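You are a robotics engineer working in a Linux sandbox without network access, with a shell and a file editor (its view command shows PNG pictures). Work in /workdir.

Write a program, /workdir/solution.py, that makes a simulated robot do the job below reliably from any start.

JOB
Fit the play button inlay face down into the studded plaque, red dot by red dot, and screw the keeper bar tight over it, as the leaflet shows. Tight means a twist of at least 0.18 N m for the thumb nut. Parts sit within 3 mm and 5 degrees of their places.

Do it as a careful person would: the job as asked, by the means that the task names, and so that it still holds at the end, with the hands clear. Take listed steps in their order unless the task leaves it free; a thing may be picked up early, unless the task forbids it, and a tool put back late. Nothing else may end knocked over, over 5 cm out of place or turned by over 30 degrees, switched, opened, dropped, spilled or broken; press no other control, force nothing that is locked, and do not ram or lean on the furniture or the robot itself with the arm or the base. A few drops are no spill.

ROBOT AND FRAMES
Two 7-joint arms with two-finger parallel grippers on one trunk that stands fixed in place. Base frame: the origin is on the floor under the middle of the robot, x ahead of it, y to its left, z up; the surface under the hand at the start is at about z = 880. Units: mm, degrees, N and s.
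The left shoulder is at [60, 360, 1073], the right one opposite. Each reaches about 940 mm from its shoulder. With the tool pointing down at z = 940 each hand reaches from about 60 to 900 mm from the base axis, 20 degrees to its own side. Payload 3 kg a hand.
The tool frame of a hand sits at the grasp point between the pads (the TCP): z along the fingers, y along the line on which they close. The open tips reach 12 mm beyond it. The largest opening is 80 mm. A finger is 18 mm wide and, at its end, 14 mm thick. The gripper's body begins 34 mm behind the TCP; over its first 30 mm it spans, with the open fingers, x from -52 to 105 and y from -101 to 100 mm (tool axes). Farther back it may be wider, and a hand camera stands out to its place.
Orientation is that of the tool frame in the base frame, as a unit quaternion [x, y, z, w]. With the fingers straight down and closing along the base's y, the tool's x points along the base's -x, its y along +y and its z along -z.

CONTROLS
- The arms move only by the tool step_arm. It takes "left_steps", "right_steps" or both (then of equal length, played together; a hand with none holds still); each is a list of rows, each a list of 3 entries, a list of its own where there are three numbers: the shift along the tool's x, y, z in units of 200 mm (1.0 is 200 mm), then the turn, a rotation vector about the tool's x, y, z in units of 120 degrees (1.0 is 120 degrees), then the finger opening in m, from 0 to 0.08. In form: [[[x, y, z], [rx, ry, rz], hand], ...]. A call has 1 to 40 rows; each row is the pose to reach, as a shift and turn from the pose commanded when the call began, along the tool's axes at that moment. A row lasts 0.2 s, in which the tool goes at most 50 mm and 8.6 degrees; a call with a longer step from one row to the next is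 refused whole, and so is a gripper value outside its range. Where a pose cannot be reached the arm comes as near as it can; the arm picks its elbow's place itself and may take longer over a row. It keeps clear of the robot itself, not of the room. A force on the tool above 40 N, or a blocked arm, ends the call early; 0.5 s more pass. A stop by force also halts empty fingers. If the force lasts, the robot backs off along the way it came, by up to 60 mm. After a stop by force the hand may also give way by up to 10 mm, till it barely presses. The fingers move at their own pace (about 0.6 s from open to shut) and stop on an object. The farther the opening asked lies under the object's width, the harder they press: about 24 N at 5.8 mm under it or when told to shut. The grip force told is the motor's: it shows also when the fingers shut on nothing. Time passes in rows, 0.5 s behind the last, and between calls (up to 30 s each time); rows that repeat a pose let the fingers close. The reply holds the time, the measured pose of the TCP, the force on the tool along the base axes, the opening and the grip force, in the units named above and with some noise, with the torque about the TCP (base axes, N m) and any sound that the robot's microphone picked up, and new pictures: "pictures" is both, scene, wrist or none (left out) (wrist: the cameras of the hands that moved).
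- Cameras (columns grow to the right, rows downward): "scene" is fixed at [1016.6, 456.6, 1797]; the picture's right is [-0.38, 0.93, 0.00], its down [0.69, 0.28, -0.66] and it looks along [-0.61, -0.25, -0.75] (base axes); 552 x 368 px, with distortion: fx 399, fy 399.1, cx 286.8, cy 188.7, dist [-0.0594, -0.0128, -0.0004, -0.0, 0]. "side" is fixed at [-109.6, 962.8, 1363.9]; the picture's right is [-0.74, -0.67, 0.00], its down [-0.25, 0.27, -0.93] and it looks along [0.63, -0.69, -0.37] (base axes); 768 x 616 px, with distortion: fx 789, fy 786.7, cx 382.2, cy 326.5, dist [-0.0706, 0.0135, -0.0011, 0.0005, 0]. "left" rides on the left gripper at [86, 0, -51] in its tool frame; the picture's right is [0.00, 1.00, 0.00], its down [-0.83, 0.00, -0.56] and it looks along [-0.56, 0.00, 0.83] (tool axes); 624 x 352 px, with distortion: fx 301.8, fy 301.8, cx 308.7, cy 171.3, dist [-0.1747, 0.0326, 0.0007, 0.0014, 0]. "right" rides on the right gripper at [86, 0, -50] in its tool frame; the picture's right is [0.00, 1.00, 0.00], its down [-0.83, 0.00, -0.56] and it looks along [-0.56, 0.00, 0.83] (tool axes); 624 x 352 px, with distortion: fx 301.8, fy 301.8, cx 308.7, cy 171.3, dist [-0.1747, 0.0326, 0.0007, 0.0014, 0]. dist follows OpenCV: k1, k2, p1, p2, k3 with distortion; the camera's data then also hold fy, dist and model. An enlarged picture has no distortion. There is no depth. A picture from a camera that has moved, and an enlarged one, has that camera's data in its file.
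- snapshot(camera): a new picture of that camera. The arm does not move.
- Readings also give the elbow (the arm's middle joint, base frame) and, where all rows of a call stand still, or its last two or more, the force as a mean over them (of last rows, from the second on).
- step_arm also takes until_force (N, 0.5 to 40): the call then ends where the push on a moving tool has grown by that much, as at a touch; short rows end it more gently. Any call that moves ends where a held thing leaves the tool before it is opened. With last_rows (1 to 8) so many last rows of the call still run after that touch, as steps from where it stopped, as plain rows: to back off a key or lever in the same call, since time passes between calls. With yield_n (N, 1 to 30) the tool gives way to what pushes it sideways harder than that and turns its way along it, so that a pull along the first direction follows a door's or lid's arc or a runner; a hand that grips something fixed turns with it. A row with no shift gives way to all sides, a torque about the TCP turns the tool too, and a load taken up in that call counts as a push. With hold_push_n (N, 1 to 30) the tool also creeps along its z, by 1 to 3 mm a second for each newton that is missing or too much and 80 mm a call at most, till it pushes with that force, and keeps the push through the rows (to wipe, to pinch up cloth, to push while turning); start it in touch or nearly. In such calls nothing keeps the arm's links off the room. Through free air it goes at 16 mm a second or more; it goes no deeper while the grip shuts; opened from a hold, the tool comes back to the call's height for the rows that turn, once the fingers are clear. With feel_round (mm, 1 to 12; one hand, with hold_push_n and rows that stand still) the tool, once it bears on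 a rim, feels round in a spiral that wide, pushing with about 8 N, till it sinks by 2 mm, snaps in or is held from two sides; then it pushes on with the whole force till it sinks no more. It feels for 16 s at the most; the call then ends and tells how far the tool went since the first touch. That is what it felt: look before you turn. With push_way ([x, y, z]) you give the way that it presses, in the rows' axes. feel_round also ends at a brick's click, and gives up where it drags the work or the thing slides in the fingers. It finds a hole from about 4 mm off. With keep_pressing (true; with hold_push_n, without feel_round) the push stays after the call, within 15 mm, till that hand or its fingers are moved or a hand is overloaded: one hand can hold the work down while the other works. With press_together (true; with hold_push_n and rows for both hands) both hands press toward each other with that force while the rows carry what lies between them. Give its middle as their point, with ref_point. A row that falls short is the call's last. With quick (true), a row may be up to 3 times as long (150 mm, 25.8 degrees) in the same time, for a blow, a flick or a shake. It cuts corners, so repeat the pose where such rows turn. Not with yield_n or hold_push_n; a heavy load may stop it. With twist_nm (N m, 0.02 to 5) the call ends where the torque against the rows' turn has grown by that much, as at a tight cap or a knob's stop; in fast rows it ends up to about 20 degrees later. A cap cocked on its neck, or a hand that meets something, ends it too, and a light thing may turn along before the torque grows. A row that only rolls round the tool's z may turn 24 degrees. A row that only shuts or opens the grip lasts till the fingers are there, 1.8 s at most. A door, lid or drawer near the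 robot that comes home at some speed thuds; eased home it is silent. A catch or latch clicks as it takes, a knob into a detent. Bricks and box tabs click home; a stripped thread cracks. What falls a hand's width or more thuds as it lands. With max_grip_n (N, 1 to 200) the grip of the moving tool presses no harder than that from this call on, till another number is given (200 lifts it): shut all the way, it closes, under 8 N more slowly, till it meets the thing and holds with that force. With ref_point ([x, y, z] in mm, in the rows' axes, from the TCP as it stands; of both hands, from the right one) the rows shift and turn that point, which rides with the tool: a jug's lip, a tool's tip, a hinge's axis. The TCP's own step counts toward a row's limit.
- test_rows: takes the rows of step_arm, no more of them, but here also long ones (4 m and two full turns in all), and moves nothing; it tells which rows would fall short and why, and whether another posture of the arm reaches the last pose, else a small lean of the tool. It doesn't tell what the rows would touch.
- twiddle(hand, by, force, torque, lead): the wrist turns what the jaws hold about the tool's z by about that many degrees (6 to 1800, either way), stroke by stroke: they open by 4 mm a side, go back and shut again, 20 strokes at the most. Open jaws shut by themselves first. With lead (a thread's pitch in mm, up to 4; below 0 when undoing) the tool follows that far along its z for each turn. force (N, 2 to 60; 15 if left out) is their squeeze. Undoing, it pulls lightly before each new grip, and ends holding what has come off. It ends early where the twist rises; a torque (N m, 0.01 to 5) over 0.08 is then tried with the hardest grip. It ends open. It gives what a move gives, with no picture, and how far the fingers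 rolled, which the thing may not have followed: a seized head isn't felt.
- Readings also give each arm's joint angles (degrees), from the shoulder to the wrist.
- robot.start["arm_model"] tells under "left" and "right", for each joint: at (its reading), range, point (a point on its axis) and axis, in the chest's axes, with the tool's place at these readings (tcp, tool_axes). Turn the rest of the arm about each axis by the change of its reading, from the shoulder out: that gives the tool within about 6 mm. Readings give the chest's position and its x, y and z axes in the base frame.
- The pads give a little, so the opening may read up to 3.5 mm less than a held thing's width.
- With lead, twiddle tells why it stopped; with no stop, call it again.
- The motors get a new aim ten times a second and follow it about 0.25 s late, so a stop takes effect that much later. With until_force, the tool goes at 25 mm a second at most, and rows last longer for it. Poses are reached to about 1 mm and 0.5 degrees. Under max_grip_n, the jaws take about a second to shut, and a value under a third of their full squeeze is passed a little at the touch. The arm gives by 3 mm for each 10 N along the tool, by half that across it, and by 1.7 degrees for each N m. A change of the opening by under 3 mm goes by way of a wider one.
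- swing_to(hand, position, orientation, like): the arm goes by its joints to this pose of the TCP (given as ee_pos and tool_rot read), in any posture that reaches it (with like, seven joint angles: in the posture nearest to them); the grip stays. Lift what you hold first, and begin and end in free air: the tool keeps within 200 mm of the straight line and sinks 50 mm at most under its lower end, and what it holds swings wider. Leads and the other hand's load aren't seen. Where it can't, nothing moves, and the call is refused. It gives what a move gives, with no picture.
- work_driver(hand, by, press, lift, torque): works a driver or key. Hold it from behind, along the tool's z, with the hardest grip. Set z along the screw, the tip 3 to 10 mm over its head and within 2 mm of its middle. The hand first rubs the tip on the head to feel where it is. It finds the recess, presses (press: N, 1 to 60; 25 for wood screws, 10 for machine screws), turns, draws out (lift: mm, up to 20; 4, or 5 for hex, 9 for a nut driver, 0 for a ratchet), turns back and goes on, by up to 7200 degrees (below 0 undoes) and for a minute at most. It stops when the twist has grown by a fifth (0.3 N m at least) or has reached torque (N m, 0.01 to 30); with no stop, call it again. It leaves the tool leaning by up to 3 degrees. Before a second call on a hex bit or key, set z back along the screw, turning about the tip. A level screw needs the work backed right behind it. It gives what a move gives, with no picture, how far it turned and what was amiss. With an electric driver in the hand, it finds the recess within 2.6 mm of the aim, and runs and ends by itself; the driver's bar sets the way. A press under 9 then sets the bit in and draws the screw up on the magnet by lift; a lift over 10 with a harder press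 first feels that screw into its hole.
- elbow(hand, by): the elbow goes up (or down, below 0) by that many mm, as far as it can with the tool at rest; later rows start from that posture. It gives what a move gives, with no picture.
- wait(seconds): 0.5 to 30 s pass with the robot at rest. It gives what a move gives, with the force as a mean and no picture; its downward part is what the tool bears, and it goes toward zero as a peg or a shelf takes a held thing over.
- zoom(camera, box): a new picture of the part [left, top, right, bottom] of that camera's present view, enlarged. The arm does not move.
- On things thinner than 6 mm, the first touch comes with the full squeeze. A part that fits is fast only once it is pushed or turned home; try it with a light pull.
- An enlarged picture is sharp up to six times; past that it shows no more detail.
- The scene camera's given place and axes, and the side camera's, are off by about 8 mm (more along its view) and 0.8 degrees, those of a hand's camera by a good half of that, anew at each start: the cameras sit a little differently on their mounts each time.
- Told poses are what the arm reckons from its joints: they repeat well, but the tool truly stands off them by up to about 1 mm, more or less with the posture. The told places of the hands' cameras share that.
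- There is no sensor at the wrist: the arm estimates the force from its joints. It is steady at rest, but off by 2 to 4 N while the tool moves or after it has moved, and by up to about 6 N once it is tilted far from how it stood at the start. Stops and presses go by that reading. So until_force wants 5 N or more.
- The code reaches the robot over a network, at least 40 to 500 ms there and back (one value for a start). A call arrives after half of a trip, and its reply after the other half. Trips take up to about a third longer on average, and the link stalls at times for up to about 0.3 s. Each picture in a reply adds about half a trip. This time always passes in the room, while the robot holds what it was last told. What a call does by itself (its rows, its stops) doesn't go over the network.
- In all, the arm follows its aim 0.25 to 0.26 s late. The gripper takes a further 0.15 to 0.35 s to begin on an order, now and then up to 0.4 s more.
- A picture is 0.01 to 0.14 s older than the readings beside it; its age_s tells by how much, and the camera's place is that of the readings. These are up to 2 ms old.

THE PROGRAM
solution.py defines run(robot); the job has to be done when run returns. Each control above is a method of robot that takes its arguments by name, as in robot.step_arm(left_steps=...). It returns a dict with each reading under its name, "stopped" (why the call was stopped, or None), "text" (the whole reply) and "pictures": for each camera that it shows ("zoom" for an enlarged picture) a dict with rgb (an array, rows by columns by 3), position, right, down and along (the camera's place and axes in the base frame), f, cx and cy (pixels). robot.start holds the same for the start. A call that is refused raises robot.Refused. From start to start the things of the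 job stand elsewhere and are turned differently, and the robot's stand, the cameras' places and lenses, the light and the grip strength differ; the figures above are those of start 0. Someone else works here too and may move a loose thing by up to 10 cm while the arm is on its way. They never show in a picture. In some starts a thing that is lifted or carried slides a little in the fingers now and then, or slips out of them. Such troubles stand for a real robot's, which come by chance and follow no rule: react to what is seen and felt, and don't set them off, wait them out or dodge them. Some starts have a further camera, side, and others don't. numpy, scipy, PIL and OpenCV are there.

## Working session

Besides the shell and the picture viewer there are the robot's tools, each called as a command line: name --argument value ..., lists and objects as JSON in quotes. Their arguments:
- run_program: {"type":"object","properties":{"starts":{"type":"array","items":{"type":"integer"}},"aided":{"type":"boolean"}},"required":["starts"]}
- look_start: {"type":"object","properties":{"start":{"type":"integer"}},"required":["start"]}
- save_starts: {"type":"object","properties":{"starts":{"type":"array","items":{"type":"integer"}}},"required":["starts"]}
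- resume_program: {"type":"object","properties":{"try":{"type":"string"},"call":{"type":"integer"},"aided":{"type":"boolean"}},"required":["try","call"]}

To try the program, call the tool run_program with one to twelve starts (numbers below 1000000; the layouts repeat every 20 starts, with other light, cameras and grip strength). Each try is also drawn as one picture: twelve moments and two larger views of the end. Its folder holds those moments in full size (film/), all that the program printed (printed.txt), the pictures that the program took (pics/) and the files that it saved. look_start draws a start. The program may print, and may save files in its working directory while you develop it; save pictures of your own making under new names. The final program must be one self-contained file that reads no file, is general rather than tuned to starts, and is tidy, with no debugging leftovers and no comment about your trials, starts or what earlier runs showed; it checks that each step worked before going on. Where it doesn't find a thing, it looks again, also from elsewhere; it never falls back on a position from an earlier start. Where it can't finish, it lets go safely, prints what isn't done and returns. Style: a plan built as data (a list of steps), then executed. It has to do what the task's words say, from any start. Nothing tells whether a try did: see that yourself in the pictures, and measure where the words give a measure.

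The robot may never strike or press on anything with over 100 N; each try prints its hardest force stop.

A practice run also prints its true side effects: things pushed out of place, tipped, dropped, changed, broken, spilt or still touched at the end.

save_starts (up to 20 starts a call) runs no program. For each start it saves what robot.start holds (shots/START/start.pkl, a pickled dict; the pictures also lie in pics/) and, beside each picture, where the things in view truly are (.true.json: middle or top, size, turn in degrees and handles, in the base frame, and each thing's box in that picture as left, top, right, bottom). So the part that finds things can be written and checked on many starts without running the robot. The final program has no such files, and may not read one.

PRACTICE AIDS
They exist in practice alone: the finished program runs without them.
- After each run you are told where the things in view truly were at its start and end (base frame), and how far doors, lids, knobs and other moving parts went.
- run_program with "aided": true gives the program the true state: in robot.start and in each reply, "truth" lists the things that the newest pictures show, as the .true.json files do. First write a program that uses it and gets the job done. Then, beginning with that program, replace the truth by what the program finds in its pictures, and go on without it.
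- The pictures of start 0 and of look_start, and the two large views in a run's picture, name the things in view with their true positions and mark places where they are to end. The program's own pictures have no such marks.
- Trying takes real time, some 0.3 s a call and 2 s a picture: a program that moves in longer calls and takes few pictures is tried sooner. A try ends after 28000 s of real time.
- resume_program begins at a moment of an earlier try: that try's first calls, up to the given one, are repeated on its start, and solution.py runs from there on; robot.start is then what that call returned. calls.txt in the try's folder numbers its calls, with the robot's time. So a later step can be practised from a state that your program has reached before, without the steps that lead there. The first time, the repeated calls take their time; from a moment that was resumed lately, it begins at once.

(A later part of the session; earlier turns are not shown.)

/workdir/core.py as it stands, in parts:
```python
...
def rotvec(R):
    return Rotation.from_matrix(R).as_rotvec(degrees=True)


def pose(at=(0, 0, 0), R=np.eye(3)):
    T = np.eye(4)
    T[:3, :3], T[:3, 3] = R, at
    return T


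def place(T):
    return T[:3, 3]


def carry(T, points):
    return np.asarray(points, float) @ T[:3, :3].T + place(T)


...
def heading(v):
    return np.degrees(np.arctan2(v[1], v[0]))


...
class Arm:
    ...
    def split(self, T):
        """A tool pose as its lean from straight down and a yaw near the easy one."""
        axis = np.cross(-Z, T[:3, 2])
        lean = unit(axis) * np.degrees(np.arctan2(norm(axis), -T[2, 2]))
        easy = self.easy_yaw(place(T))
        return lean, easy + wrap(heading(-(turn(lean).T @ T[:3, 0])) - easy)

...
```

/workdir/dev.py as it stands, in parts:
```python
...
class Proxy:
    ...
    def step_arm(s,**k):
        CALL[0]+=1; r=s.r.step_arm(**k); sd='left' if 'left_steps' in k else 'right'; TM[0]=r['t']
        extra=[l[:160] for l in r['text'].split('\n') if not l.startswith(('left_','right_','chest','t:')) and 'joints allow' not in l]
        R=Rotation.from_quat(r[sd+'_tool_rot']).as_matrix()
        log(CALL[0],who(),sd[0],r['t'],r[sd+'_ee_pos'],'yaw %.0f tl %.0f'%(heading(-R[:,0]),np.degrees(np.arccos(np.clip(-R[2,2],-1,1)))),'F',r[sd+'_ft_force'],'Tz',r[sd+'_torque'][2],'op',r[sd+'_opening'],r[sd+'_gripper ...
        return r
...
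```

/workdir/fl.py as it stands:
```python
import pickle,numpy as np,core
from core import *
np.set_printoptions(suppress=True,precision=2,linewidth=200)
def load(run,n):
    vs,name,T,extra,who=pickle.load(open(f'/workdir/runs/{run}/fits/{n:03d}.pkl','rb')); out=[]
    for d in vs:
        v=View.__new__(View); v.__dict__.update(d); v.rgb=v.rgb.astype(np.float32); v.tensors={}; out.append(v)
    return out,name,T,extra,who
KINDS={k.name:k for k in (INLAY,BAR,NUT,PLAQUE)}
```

```bash
cd /workdir && python - <<'E'
from fl import *
import glob
for s in (4,0,1,14):
  print('start',s)
  for n in list(range(1,46,3)):
    vs,name,T,extra,who=load(f'012_start{s}',n)
    for v in vs[:1]:
        a,b=v.blockers[0][0],v.blockers[2][0]
        tool=pose((place(a)+place(b))/2,a[:3,:3])@pose((0,0,1))
        D=inv(tool)@v.told
        print(n,name[:6],place(tool).round(0),'yaw %4.0f'%heading(-tool[:3,0]),place(D),'world',place(v.told)-carry(tool,(86,0,-50.5)),rotvec(D[:3,:3]))
E
```

```text
start 4
1 plaque [ 575.   22. 1095.] yaw   16 [ 85.53   1.02 -50.32] world [ 0.17  1.11 -0.18] [-26.9  -26.86  87.15]
4 plaque [ 571.   24. 1095.] yaw  -13 [ 85.68   0.28 -50.85] world [0.37 0.2  0.35] [-26.86 -26.85  87.06]
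7 inlay [556. 195. 917.] yaw  -90 [ 86.2   0.7 -50.2] world [ 0.7  0.2 -0.3] [-26.79 -26.78  87.21]
10 plaque [580.  20. 972.] yaw  -90 [ 85.61   0.6  -50.79] world [ 0.6  -0.38  0.29] [-26.78 -26.6   87.42]
13 keeper [ 600. -168. 1042.] yaw  153 [ 86.11  -1.56 -50.26] world [ 0.86  1.31 -0.19] [-26.88 -26.93  87.1 ]
16 keeper [ 547. -157.  922.] yaw   67 [ 84.71  -0.37 -50.51] world [0.85 1.04 0.01] [-26.9  -26.83  87.09]
19 keeper [582.  22. 972.] yaw   90 [ 85.09  -0.32 -50.33] world [ 0.32  0.91 -0.19] [-26.82 -26.89  87.2 ]
22 keeper [581.  22. 973.] yaw   90 [ 84.99  -0.84 -50.12] world [ 0.84  1.01 -0.39] [-26.9  -26.83  87.06]
25 thumb  [ 432. -128.  920.] yaw   -5 [ 85.95   1.24 -50.39] world [ 0.16  1.23 -0.11] [-26.84 -26.75  87.24]
28 thumb  [ 431. -128.  972.] yaw   -5 [ 85.68   1.57 -50.39] world [ 0.46  1.53 -0.11] [-26.87 -26.73  87.25]
31 thumb  [504.  24. 944.] yaw   90 [ 84.99  -0.48 -50.32] world [ 0.49  1.01 -0.19] [-26.84 -26.95  87.02]
34 thumb  [582. -35. 973.] yaw   90 [ 84.88  -0.48 -50.02] world [ 0.49  1.11 -0.49] [-26.84 -26.95  87.  ]
37 plaque [582. -35. 972.] yaw   90 [ 85.05  -0.64 -50.56] world [0.64 0.96 0.06] [-26.71 -26.85  87.1 ]
40 plaque [582. -36. 972.] yaw   90 [ 85.35  -0.88 -50.55] world [0.88 0.66 0.06] [-26.82 -26.81  87.13]
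43 thumb  [582. -36. 972.] yaw   91 [ 85.13  -0.33 -50.34] world [ 0.31  0.88 -0.16] [-26.89 -26.94  87.23]
start 0
1 plaque [ 574.   17. 1095.] yaw   16 [ 86.88  -0.56 -50.53] world [-0.69 -0.78  0.02] [-26.76 -26.79  87.07]
4 inlay [554. 195. 931.] yaw  -90 [ 86.32  -0.3  -50.53] world [-0.3   0.32  0.04] [-26.81 -26.92  87.06]
7 inlay [579.  19. 971.] yaw  -90 [ 86.32  -0.15 -50.44] world [-0.14  0.32 -0.06] [-26.93 -26.81  87.11]
10 inlay [580.  20. 972.] yaw  -90 [ 86.37  -0.4  -50.18] world [-0.4   0.37 -0.32] [-26.78 -26.79  87.08]
13 keeper [567. -98. 907.] yaw   -1 [ 86.5   -0.69 -50.3 ] world [-0.51 -0.68 -0.2 ] [-26.8  -26.75  87.09]
16 plaque [578.  18. 970.] yaw   90 [ 86.9    0.45 -50.5 ] world [-0.46 -0.9  -0.  ] [-26.69 -26.86  87.07]
19 thumb  [ 581. -193. 1002.] yaw   60 [ 87.49   0.39 -50.46] world [-1.06 -1.06  0.38] [-26.85 -26.83  86.97]
22 thumb  [ 555. -238.  911.] yaw  -75 [ 85.63  -0.56 -50.38] world [-0.44 -0.51 -0.12] [-26.71 -26.83  87.02]
25 thumb  [578. -37. 973.] yaw   90 [ 86.77   0.65 -50.22] world [-0.64 -0.78 -0.27] [-26.76 -26.71  86.98]
28 thumb  [578. -35. 972.] yaw   90 [ 86.82   0.52 -50.23] world [-0.51 -0.82 -0.29] [-26.79 -26.78  87.1 ]
31 plaque [578. -38. 972.] yaw   90 [ 87.27   0.58 -50.48] world [-0.57 -1.27 -0.02] [-26.75 -26.75  87.03]
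34 thumb  [ 487. -185. 1002.] yaw   60 [ 87.17  -0.08 -50.2 ] world [-0.53 -1.09  0.04] [-26.84 -26.83  87.01]
37 thumb  [ 461. -227.  973.] yaw  -75 [ 85.44  -0.65 -50.37] world [-0.48 -0.71 -0.13] [-26.77 -26.84  87.02]
40 plaque [579.  78. 972.] yaw   90 [ 87.12   0.39 -50.27] world [-0.38 -1.13 -0.21] [-26.76 -26.71  87.08]
43 thumb  [579.  75. 972.] yaw   90 [ 86.69   0.43 -50.61] world [-0.43 -0.69  0.11] [-26.75 -26.7   87.11]
start 1
1 plaque [ 519.   17. 1094.] yaw   19 [ 84.8   -0.09 -50.32] world [ 1.16  0.3  -0.18] [-26.83 -26.76  87.15]
4 inlay [505. 196. 932.] yaw  -90 [ 85.6    0.44 -50.3 ] world [ 0.43 -0.4  -0.2 ] [-26.79 -26.74  87.07]
7 inlay [530.  20. 972.] yaw  -90 [ 86.1    0.33 -50.4 ] world [ 0.33  0.1  -0.1 ] [-26.78 -26.75  87.09]
10 inlay [530.  20. 972.] yaw  -90 [ 85.86   0.46 -50.74] world [ 0.46 -0.14  0.24] [-26.79 -26.67  87.12]
13 keeper [ 431. -122. 1042.] yaw   -0 [ 85.65  -0.32 -50.4 ] world [ 0.31 -0.32 -0.19] [-26.89 -26.82  87.11]
16 keeper [ 380. -140.  972.] yaw  -91 [ 85.7    0.43 -50.08] world [ 0.43 -0.31 -0.42] [-26.85 -26.75  87.15]
19 keeper [464.  21. 927.] yaw  -91 [ 85.84   0.4  -50.22] world [ 0.4  -0.17 -0.28] [-26.78 -26.84  87.1 ]
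22 plaque [531.  21. 972.] yaw  -90 [ 85.82   0.5  -50.38] world [ 0.5  -0.18 -0.11] [-26.85 -26.75  87.15]
25 thumb  [ 501. -119. 1001.] yaw   90 [ 85.83  -0.67 -50.79] world [0.67 0.24 0.23] [-26.72 -26.84  87.16]
28 thumb  [ 499. -166.  911.] yaw  -75 [ 86.38   1.19 -50.39] world [ 1.05  0.68 -0.1 ] [-26.74 -26.74  87.2 ]
31 thumb  [ 452.   69. 1021.] yaw   90 [ 85.76  -1.2  -50.51] world [ 1.2   0.24 -0.06] [-26.81 -26.92  87.11]
34 thumb  [451.  21. 930.] yaw   90 [ 85.77  -1.25 -50.38] world [ 1.25  0.23 -0.12] [-26.71 -26.86  87.07]
37 plaque [530. -39. 972.] yaw   90 [ 85.62  -1.06 -50.39] world [ 1.06  0.38 -0.11] [-26.81 -26.88  87.07]
40 plaque [531. -37. 972.] yaw   90 [ 85.77  -0.89 -50.48] world [ 0.89  0.23 -0.02] [-26.79 -26.89  87.09]
43 thumb  [531. -37. 972.] yaw   90 [ 85.47  -0.93 -50.48] world [ 0.93  0.53 -0.02] [-26.76 -26.95  87.14]
start 14
1 plaque [ 676.  -31. 1094.] yaw    8 [ 84.96  -0.26 -50.85] world [ 1.06 -0.11  0.35] [-26.83 -26.95  87.17]
4 inlay [655. 145. 932.] yaw  -90 [ 85.96   0.1  -50.24] world [ 0.1  -0.04 -0.26] [-26.87 -26.79  87.12]
7 inlay [680. -30. 972.] yaw  -90 [ 85.69   0.37 -50.66] world [ 0.37 -0.31  0.17] [-26.77 -26.77  87.11]
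10 inlay [680. -30. 972.] yaw  -90 [ 85.59   0.17 -50.56] world [ 0.17 -0.41  0.07] [-26.81 -26.74  87.12]
13 keeper [ 608. -183.  909.] yaw   10 [ 84.98  -0.39 -50.11] world [ 1.07 -0.21 -0.39] [-26.81 -26.83  87.03]
16 plaque [680. -30. 971.] yaw   90 [ 86.62  -1.38 -50.55] world [ 1.38 -0.61  0.05] [-26.89 -26.82  87.2 ]
19 thumb  [ 683. -216. 1002.] yaw  105 [ 86.82  -1.05 -50.3 ] world [ 1.23 -0.54  0.04] [-26.86 -26.8   87.11]
22 thumb  [ 696. -263.  910.] yaw  -90 [ 85.9    1.29 -50.6 ] world [ 1.29 -0.1   0.1 ] [-26.75 -26.81  87.06]
25 thumb  [682. -87. 971.] yaw   90 [ 85.97  -1.15 -50.04] world [ 1.16  0.06 -0.46] [-26.87 -26.68  87.01]
28 thumb  [ 600.   19. 1022.] yaw   90 [ 86.47  -1.01 -49.99] world [ 1.01 -0.58 -0.36] [-26.78 -26.9   87.18]
31 thumb  [601. -30. 972.] yaw   90 [ 86.23  -1.53 -50.42] world [ 1.53 -0.23 -0.08] [-26.75 -26.81  87.17]
34 thumb  [ 600.   19. 1021.] yaw   90 [ 86.84  -1.5  -50.18] world [ 1.51 -0.88 -0.07] [-26.78 -26.79  87.15]
37 thumb  [602. -31. 972.] yaw   90 [ 86.34  -1.28 -50.22] world [ 1.28 -0.33 -0.28] [-26.79 -26.84  87.08]
40 plaque [681. -86. 972.] yaw   90 [ 86.36  -0.75 -50.08] world [ 0.76 -0.34 -0.42] [-26.83 -26.78  87.12]
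43 plaque [680. -87. 972.] yaw   90 [ 86.26  -1.75 -50.77] world [ 1.75 -0.26  0.27] [-26.83 -26.78  87.16]
```

```bash
cd /workdir && ./LL runs/012_start14 318 420 | grep -v "scan\|FIT" | cut -c1-220; ./LL runs/012_start1 118 190 | grep -v "scan" | cut -c1-170
```

```text
197 pick>tr r 318.9 [570.9, -325, 972.5] yaw -90 tl 0 Fz -2.4 op 24.8 25.8 
   TRUE [('nut', [681, -86, 933], 55, 0), ('nut', [571, -325, 962], -150, 179)]
199 turn_over>tr r 322.6 [622.9, -198.4, 1194.4] yaw 0 tl 0 Fz -1.2 op 24.8 25.8 
200 turn_over>move r 325.9 [623.2, -139.1, 1194] yaw 0 tl 90 Fz 0.7 op 24.8 26.1 
   TRUE [('nut', [681, -86, 933], 55, 0), ('nut', [623, -128, 1194], 1, 89)]
202 turn_over>move l 331.3 [612.2, 17.8, 1249.6] yaw -45 tl 82 Fz -2.3 op 46.4 0.0 
203 turn_over>move l 333.4 [624.4, -88.6, 1193.2] yaw -180 tl 90 Fz -2.9 op 46.4 0.1 
205 turn_over>settle>move l 335.2 [622.2, -99.4, 1192.3] yaw 135 tl 90 Fz -1.4 op 46.4 0.1 
206 turn_over>settle>move l 336.2 [623.1, -98.6, 1192.5] yaw -180 tl 90 Fz -1.6 op 46.4 0.0 
207 turn_over>feel l 338.4 [622.9, -118.2, 1192.4] yaw -180 tl 90 Fz -1.9 op 46.4 0.0 
208 turn_over>take>fingers l 340.2 [622.9, -118.2, 1192.5] yaw -180 tl 90 Fz -1.5 op 24.5 26.0 
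209 turn_over>fingers r 341.4 [623.2, -138.8, 1193.5] yaw 0 tl 90 Fz 0.7 op 45.8 0.0 
210 turn_over>fingers r 342.2 [623.2, -138.8, 1193.5] yaw 0 tl 90 Fz 0.7 op 45.8 0.1 
211 turn_over>move r 343.5 [623.7, -228.9, 1194] yaw 0 tl 90 Fz -1.6 op 45.8 0.0 
212 turn_over>move r 346.7 [481.5, -399.5, 1251.6] yaw -0 tl 0 Fz -1.3 op 45.8 0.2 
213 turn_over>move l 350.0 [621.8, -137.7, 1192.7] yaw -90 tl 7 Fz -1.6 op 24.5 26.1 ['left hand out of reach, approached as far as the arm can: row 12 (row 12: the arm is stretched; short by 2.0 mm a
## the left arm falls short; trying again
214 let_go>set_down>tr l 352.8 [600.2, -30.6, 972.4] yaw -90 tl 0 Fz -1.6 op 24.5 25.8 
215 let_go>set_down>move l 354.3 [600.4, -30.1, 942.4] yaw -90 tl 0 Fz -1.1 op 24.5 25.6 
216 let_go>set_down>feel l 356.4 [600.1, -31, 930.6] yaw -90 tl 0 Fz 0.6 op 24.5 25.8 ["ST 8  FORCE
217 let_go>set_down>fingers l 357.5 [600.1, -31, 930.6] yaw -90 tl 0 Fz 0.6 op 38.5 0.3 
218 let_go>set_down>tr l 358.6 [600, -30.6, 972.4] yaw -90 tl 0 Fz -2 op 38.5 0.1 
219 find>inspect>tr l 359.9 [600.6, -80.6, 1020.7] yaw -90 tl 16 Fz 0.4 op 38.5 0.2 
   TRUE [('nut', [681, -86, 933], 55, 0), ('nut', [600, -32, 920], 59, 0)]
221 find>inspect>tr l 361.5 [603, -39.2, 1033.9] yaw -90 tl 8 Fz -2.1 op 38.5 0.1 
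223 pick>tr l 365.1 [600, -33.3, 972.8] yaw -90 tl 0 Fz -1.2 op 38.5 0.1 
224 pick>feel l 367.0 [600.3, -33.1, 944.2] yaw -90 tl 0 Fz 0.8 op 38.5 0.1 
226 pick>settle>move l 368.6 [600.3, -33.1, 944.2] yaw -90 tl 0 Fz 1 op 38.5 0.1 
227 pick>feel l 370.8 [599.8, -33.4, 929.1] yaw -90 tl 0 Fz 0.6 op 38.5 0.0 
229 pick>take>fingers l 372.4 [599.9, -33.4, 929.2] yaw -90 tl 0 Fz -0.1 op 24.6 26.5 
230 pick>move l 373.6 [599.7, -33.6, 941.3] yaw -90 tl 0 Fz -3.5 op 24.6 25.8 
231 pick>tr l 374.8 [599.8, -33.7, 972] yaw -90 tl 0 Fz -2.9 op 24.6 25.6 
   TRUE [('nut', [681, -86, 933], 55, 0), ('nut', [600, -32, 964], 59, 0)]
233 insert>tr l 377.0 [679.9, 25.5, 972.1] yaw -90 tl 0 Fz -0.9 op 24.6 25.8 
   TRUE [('nut', [681, -86, 933], 55, 0), ('nut', [680, 27, 964], 59, 0)]
   TRUE [('nut', [681, -86, 933], 55, 0), ('nut', [680, 27, 963], 59, 0)]
236 insert>settle>move l 378.9 [680.9, 26.8, 960.7] yaw -90 tl 0 Fz -1.4 op 24.6 26.0 
237 insert>feel l 381.8 [680.4, 26.5, 945.8] yaw -90 tl 0 Fz 1.9 op 24.5 25.9 ["ST 12  FORCE
238 insert>fingers l 383.1 [680.4, 26.5, 945.8] yaw -90 tl 0 Fz 1.4 op 34.5 0.0 
239 insert>tr l 384.1 [680.3, 26.8, 972.5] yaw -90 tl 0 Fz -1.2 op 34.5 0.1 
   TRUE [('nut', [681, -86, 933], 55, 0), ('nut', [681, 28, 937], 59, 0)]
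## done: put a nut on the left stud
242 tighten>gap>tr l 385.8 [680.4, 26.8, 972.2] yaw -90 tl 0 Fz -1 op 34.5 0.1 
245 tighten>screw>tr l 391.2 [680.7, 26.9, 972.1] yaw 57 tl 0 Fz -1.2 op 34.5 0.1 
246 tighten>screw>settle>move l 392.2 [680.4, 27.2, 961.8] yaw 56 tl 0 Fz 0 op 34.5 0.0 
247 tighten>screw>feel l 393.9 [680.7, 27.1, 946.5] yaw 56 tl 0 Fz 0.1 op 34.5 0.0 
248 tighten>screw>take>fingers l 394.9 [680.6, 27.3, 946.5] yaw 56 tl 0 Fz 0.8 op 24.3 26.3 
249 tighten>screw>roll l 397.7 [680.4, 26.3, 945.9] yaw 156 tl 0 Fz -1 op 24.3 25.7 
250 tighten>screw>fingers l 399.4 [681.4, 26.9, 945.9] yaw 156 tl 0 Fz -0.8 op 34.3 0.0 
251 tighten>screw>roll l 402.2 [681.2, 26.5, 946.2] yaw 57 tl 0 Fz -1.8 op 34.3 0.0 
252 tighten>screw>take>fingers l 403.4 [681, 26.6, 945.9] yaw 57 tl 0 Fz -2.3 op 24.6 26.2 
253 tighten>screw>roll l 406.3 [680.8, 26.8, 945.1] yaw 157 tl 0 Fz -1.1 op 24.3 26.1 
254 tighten>screw>fingers l 407.8 [680.7, 26.8, 945.2] yaw 157 tl 0 Fz -0.7 op 34.3 0.0 
255 tighten>screw>roll l 410.6 [680.3, 26.7, 945.2] yaw 57 tl 0 Fz -1.4 op 34.3 0.0 
256 tighten>screw>take>fingers l 411.8 [680.6, 26.8, 945.3] yaw 56 tl 0 Fz -2.3 op 24.8 25.9 
257 tighten>screw>roll l 414.6 [680.9, 26.7, 944.6] yaw 156 tl 0 Fz -0.5 op 24.8 25.6 
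258 tighten>screw>fingers l 416.2 [680.9, 26.7, 944.6] yaw 156 tl 0 Fz -1 op 34.8 0.1 
259 tighten>screw>roll l 419.0 [681.1, 27.3, 944.3] yaw 57 tl 0 Fz -1.8 op 34.8 0.1 
67 find>inspect>tr l 119.8 [368.1, -140.1, 1048] yaw -0 tl 8 Fz 1.7 op 58.6 0.0 
   TRUE [('bar', [379, -141, 890], 89, 90), ('nut', [625, -231, 890], 174, 39), ('nut', [498, -167, 901], -173, 0)]
   FIT13 c68 find>inspect keeper bar [ 379.4 -140.9  890.5] yaw 89.1 tilt 88.3 q 0.82 s 117
69 pick>tr l 124.6 [379.6, -140.7, 972] yaw -91 tl 0 Fz 1.1 op 20.6 0.1 
70 pick>feel l 127.5 [379.8, -140.3, 917.9] yaw -91 tl 0 Fz 2.2 op 20.6 0.1 
   FIT14 c71 pick>confirm keeper bar [ 379.6 -140.   892.7] yaw 88.8 tilt 91.6 q 0.67 s 28
72 pick>settle>move l 128.8 [379.8, -140.3, 918] yaw -91 tl 0 Fz 2 op 20.6 0.1 
73 pick>feel l 130.4 [379.7, -140.1, 909.1] yaw -91 tl 0 Fz 1.8 op 20.6 0.1 
   FIT15 c74 pick>confirm keeper bar [ 379.6 -140.8  896.6] yaw 89.2 tilt 91.6 q 0.84 s 36
75 pick>take>fingers l 132.0 [379.6, -140.2, 909.2] yaw -91 tl 0 Fz 1.7 op 8.0 25.0 
76 pick>move l 133.1 [379.5, -139.8, 921] yaw -91 tl 0 Fz -0.3 op 7.9 24.7 
77 pick>tr l 134.3 [379.7, -139.7, 971.7] yaw -91 tl 0 Fz -1.1 op 7.9 25.2 
   TRUE [('bar', [380, -140, 953], 89, 91), ('nut', [625, -231, 890], 174, 39), ('nut', [498, -167, 901], -173, 0)]
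   FIT16 c78 measure_load keeper bar [ 380.2 -140.8  956.5] yaw 88.2 tilt 90.0 q 0.65 s 20
79 set_down>tr l 136.7 [450.9, 22.4, 971.5] yaw -90 tl 0 Fz 1.1 op 7.9 25.3 
80 set_down>move l 137.9 [451, 22.8, 955.3] yaw -90 tl 0 Fz 3.2 op 7.9 24.6 
81 set_down>feel l 140.3 [451.2, 22.5, 943.1] yaw -90 tl 0 Fz 3.4 op 7.9 25.3 ["ST 9  FORCE
82 set_down>fingers l 141.5 [451.2, 22.5, 943.1] yaw -90 tl 0 Fz 2.7 op 39.9 0.1 
83 set_down>move l 142.4 [451.1, 22.6, 945.6] yaw -90 tl 0 Fz -0.6 op 39.9 0.0 
84 set_down>move l 144.6 [478, 22.6, 945.6] yaw -90 tl 0 Fz -0.4 op 39.9 0.2 
85 set_down>tr l 145.6 [478.2, 22, 971.7] yaw -90 tl 0 Fz 0 op 39.9 0.1 
86 find>inspect>tr l 149.2 [510.8, 20.4, 1068.6] yaw -1 tl 16 Fz 0.8 op 39.9 0.0 
   TRUE [('bar', [463, 22, 918], 90, 0), ('nut', [625, -231, 890], 174, 39), ('nut', [498, -167, 901], -173, 0)]
88 find>inspect>tr l 151.6 [446.9, 23.6, 1075.6] yaw -1 tl 8 Fz 1.7 op 39.9 0.0 
   FIT17 c89 find>inspect keeper bar [463.7  21.4 918.1] yaw 89.5 tilt 1.4 q 0.77 s 132
90 pick>tr l 157.4 [463.5, 21.6, 971.7] yaw -91 tl 0 Fz 1.3 op 31.9 0.0 
91 pick>feel l 159.4 [463.6, 21.6, 941] yaw -91 tl 0 Fz 1.2 op 31.9 0.0 
   FIT18 c92 pick>confirm keeper bar [463.7  21.2 917.9] yaw 89.4 tilt 1.4 q 0.86 s 66
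93 pick>settle>move l 160.8 [463.7, 21.6, 941.2] yaw -91 tl 0 Fz 0.9 op 31.9 0.0 
94 pick>feel l 162.8 [464, 21.4, 927.3] yaw -91 tl 0 Fz 1.5 op 31.9 0.1 
   FIT19 c95 pick>confirm keeper bar [463.9  21.1 917.8] yaw 89.4 tilt 1.4 q 0.85 s 49
96 pick>take>fingers l 164.4 [464, 21.4, 927.4] yaw -91 tl 0 Fz 1.6 op 19.2 25.0 
97 pick>move l 165.6 [463.9, 21.6, 939.5] yaw -91 tl 0 Fz -0.4 op 19.2 24.6 
98 pick>tr l 166.8 [463.7, 21.5, 971.9] yaw -91 tl 0 Fz -0.5 op 19.2 24.8 
   TRUE [('bar', [464, 22, 963], 89, 0), ('nut', [625, -231, 890], 174, 39), ('nut', [498, -167, 901], -173, 0)]
   FIT20 c99 measure_load keeper bar [464.3  21.2 962.2] yaw 89.1 tilt 0.3 q 0.81 s 41
100 insert>tr l 168.6 [531, 21.1, 971.6] yaw -90 tl 0 Fz 0.1 op 19.2 25.4 
   TRUE [('bar', [531, 21, 963], 90, 0), ('nut', [625, -231, 890], 174, 39), ('nut', [498, -167, 901], -173, 0)]
   FIT21 c101 insert>measure_load keeper bar [531.8  20.9 962.7] yaw 89.4 tilt 0.3 q 0.82 s 42
   FIT22 c102 insert>measure_plaque plaque [531.4  20.3 913.7] yaw -0.5 tilt 0.0 q 0.94 s 98
103 insert>settle>move l 170.4 [531.2, 21, 958] yaw -90 tl 0 Fz 2.5 op 19.2 25.1 
104 insert>feel l 175.2 [531, 21.1, 929] yaw -90 tl 0 Fz 6.3 op 19.2 24.8 
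105 insert>feel l 176.2 [531.3, 21, 929] yaw -90 tl 0 Fz 10.8 op 19.2 25.1 
106 insert>fingers l 178.1 [531.2, 21, 929] yaw -90 tl 0 Fz 2.2 op 32.3 0.0 
107 insert>tr l 179.2 [530.4, 21.6, 971.6] yaw -90 tl 0 Fz -0.4 op 32.3 0.2 
   TRUE [('nut', [625, -231, 890], 174, 39), ('nut', [498, -167, 901], -173, 0)]
   FIT23 c108 measure_plaque plaque [531.7  20.4 913.8] yaw -0.5 tilt 0.0 q 0.92 s 99
   FIT24 c109 measure_seat keeper bar [532.1  20.5 919.9] yaw 89.5 tilt 0.2 q 0.75 s 53
## done: lay the keeper bar over the studs
110 find>survey>use>park>tr l 183.1 [479.7, 100.7, 1250] yaw -0 tl 0 Fz 1.2 op 32.3 0.1 
111 find>survey>use>park>move l 185.2 [479.8, 400.4, 1250.1] yaw -0 tl 0 Fz 0 op 32.3 0.0 
112 find>survey>use>move r 187.4 [478.6, -99.9, 1250] yaw 0 tl 0 Fz 0.2 op 80.0 0.0 
113 find>survey>tr r 188.9 [552.8, -110, 1197.8] yaw 0 tl 20 Fz 0.9 op 80.0 0.0 
```

```bash
cd /workdir && cat > solution.py <<'E'
import numpy as np
def run(robot):
    still=[[0,0,0],[0,0,0],0.08]
    robot.step_arm(right_steps=[[[0,0,0.2],[0,0,0.05],0.08]])
    for name,f in (('1 row',lambda: robot.step_arm(right_steps=[still])),('6 rows',lambda: robot.step_arm(right_steps=[still]*6)),('wait .5',lambda: robot.wait(seconds=0.5)),('wait 2',lambda: robot.wait(seconds=2))):
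        rs=[f() for _ in range(14)]
        print(name,np.std([r['right_torque'] for r in rs],0).round(3),np.std([r['right_ft_force'] for r in rs],0).round(2),rs[-1]['t']-rs[-2]['t'])
        print([l for l in rs[-1]['text'].split('\n') if 'mean' in l or 'torque' in l or 'force' in l])
    print([robot.step_arm(right_steps=[[[0,0,0],[0,0,0.04],0.08]]+[[[0,0,0],[0,0,0.04],0.08]]*4)['right_torque'][2] for _ in range(16)])
E
```

```text
(no output)
```

run_program --starts '[0]' --aided true

```text
start 0: the program ran to its end; ended at 115 s after 73 calls; force stops 0; side effects: none; picture: runs/013_start0/film.png
truly, at the start (base frame, mm): play button inlay middle [555.0, 195.0, 908.0], turned -90.0 degrees; keeper bar middle [568.0, -96.0, 899.0], turned 179.0 degrees; thumb nut middle [555.0, -236.0, 901.0], turned 50.0 degrees; thumb nut middle [462.0, -227.0, 901.0], turned -152.0 degrees; paint pyramid middle [626.0, -430.0, 903.0], turned -91.0 degrees; painted plaque middle [689.0, -473.0, 936.0], turned -90.0 degrees; studded plaque middle [555.0, 20.0, 918.0], turned -90.0 degrees; button kit board middle [555.0, 20.0, 892.0], turned -90.0 degrees; paint pyramid middle [747.0, -420.0, 903.0], turned -52.0 degrees; mixing cup middle [725.0, 115.0, 908.0], turned -90.0 degrees; paint pyramid middle [643.0, -535.0, 903.0], turned -79.0 degrees; glue gun switch middle [893.0, 165.0, 1001.0], slid to 0.0 (shut 0.0, open 8.0); resin mould middle [740.0, 275.0, 888.0], turned -90.0 degrees; cork mat middle [800.0, -75.0, 882.0], turned -89.0 degrees; paint pyramid middle [767.0, -534.0, 903.0], turned -82.0 degrees; lid middle [900.0, 285.0, 1008.0], turned -80.0 degrees
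truly, at the end (base frame, mm): play button inlay middle [555.0, 195.0, 908.0], turned -90.0 degrees; keeper bar middle [568.0, -96.0, 899.0], turned 179.0 degrees; thumb nut middle [555.0, -236.0, 901.0], turned 50.0 degrees; thumb nut middle [462.0, -227.0, 901.0], turned -152.0 degrees; paint pyramid middle [626.0, -430.0, 903.0], turned -91.0 degrees; painted plaque middle [689.0, -473.0, 936.0], turned -90.0 degrees; paint pyramid middle [747.0, -420.0, 903.0], turned -52.0 degrees; studded plaque middle [555.0, 20.0, 918.0], turned -90.0 degrees; button kit board middle [555.0, 20.0, 892.0], turned -90.0 degrees; paint pyramid middle [643.0, -535.0, 903.0], turned -79.0 degrees; mixing cup middle [725.0, 115.0, 908.0], turned -90.0 degrees; cork mat middle [800.0, -75.0, 882.0], turned -89.0 degrees; paint pyramid middle [767.0, -534.0, 903.0], turned -82.0 degrees; glue gun switch middle [893.0, 165.0, 1001.0], slid to 0.0 (shut 0.0, open 8.0); resin mould middle [740.0, 275.0, 888.0], turned -90.0 degrees; lid middle [900.0, 285.0, 1008.0], turned -80.0 degrees
truly, parts that move: glue gun switch slides from 0 (shut) to 8 (open) mm: 0 at the start, 0 to 0 on the way, 0 at the end
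1 row [0.017 0.024 0.016] [0.1  0.1  0.09] 0.8000000000000007
['left_ft_force: [-0.2, -1.2, -0.6]', 'left_mean force: [-0.35, -1.25, -0.7]', 'left_torque: [0.2, 0.04, 0.04]', 'left_gripper_force: 0.0', 'right_ft_force: [0.9, -0.9, 1.4]', 'right_mean force: [0.96, -0.9, 1.39]', 'right_torque: [0.27, 0.21, 0.24]', 'right_gripper_force: 0.1']
6 rows [0.031 0.025 0.022] [0.09 0.26 0.09] 1.7999999999999972
['left_ft_force: [-0.7, -2.2, -1.2]', 'left_mean force: [-0.65, -2.14, -1.09]', 'left_torque: [0.31, -0.14, -0.08]', 'left_gripper_force: 0.0', 'right_ft_force: [0.8, -0.4, 1.1]', 'right_mean force: [0.87, -0.46, 1.1]', 'right_torque: [0.17, 0.15, 0.28]', 'right_gripper_force: 0.2']
wait .5 [0.017 0.014 0.018] [0.07 0.1  0.1 ] 1.1000000000000014
['left_ft_force: [-0.6, -1.2, 0.6]', 'left_mean force: [-0.6, -1.13, 0.68]', 'left_torque: [0.24, -0.19, -0.03]', 'left_gripper_force: 0.0', 'right_ft_force: [0.8, -0.5, 1.2]', 'right_mean force: [0.77, -0.54, 1.23]', 'right_torque: [0.22, 0.16, 0.31]', 'right_gripper_force: 0.1']
wait 2 [0.032 0.035 0.036] [0.06 0.13 0.18] 2.5999999999999943
['left_ft_force: [0.0, -0.4, 0.3]', 'left_mean force: [-0.05, -0.23, 0.22]', 'left_torque: [0.38, -0.01, 0.05]', 'left_gripper_force: 0.1', 'right_ft_force: [0.9, -0.8, 0.6]', 'right_mean force: [0.97, -0.77, 0.7]', 'right_torque: [0.2, 0.24, 0.23]', 'right_gripper_force: 0.0']
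[0.23, 0.19, 0.13, 0.1, 0.01, 0.03, -0.08, 0.06, 0.08, 0.03, 0.0, 0.17, 0.13, 0.24, 0.21, 0.26]
```

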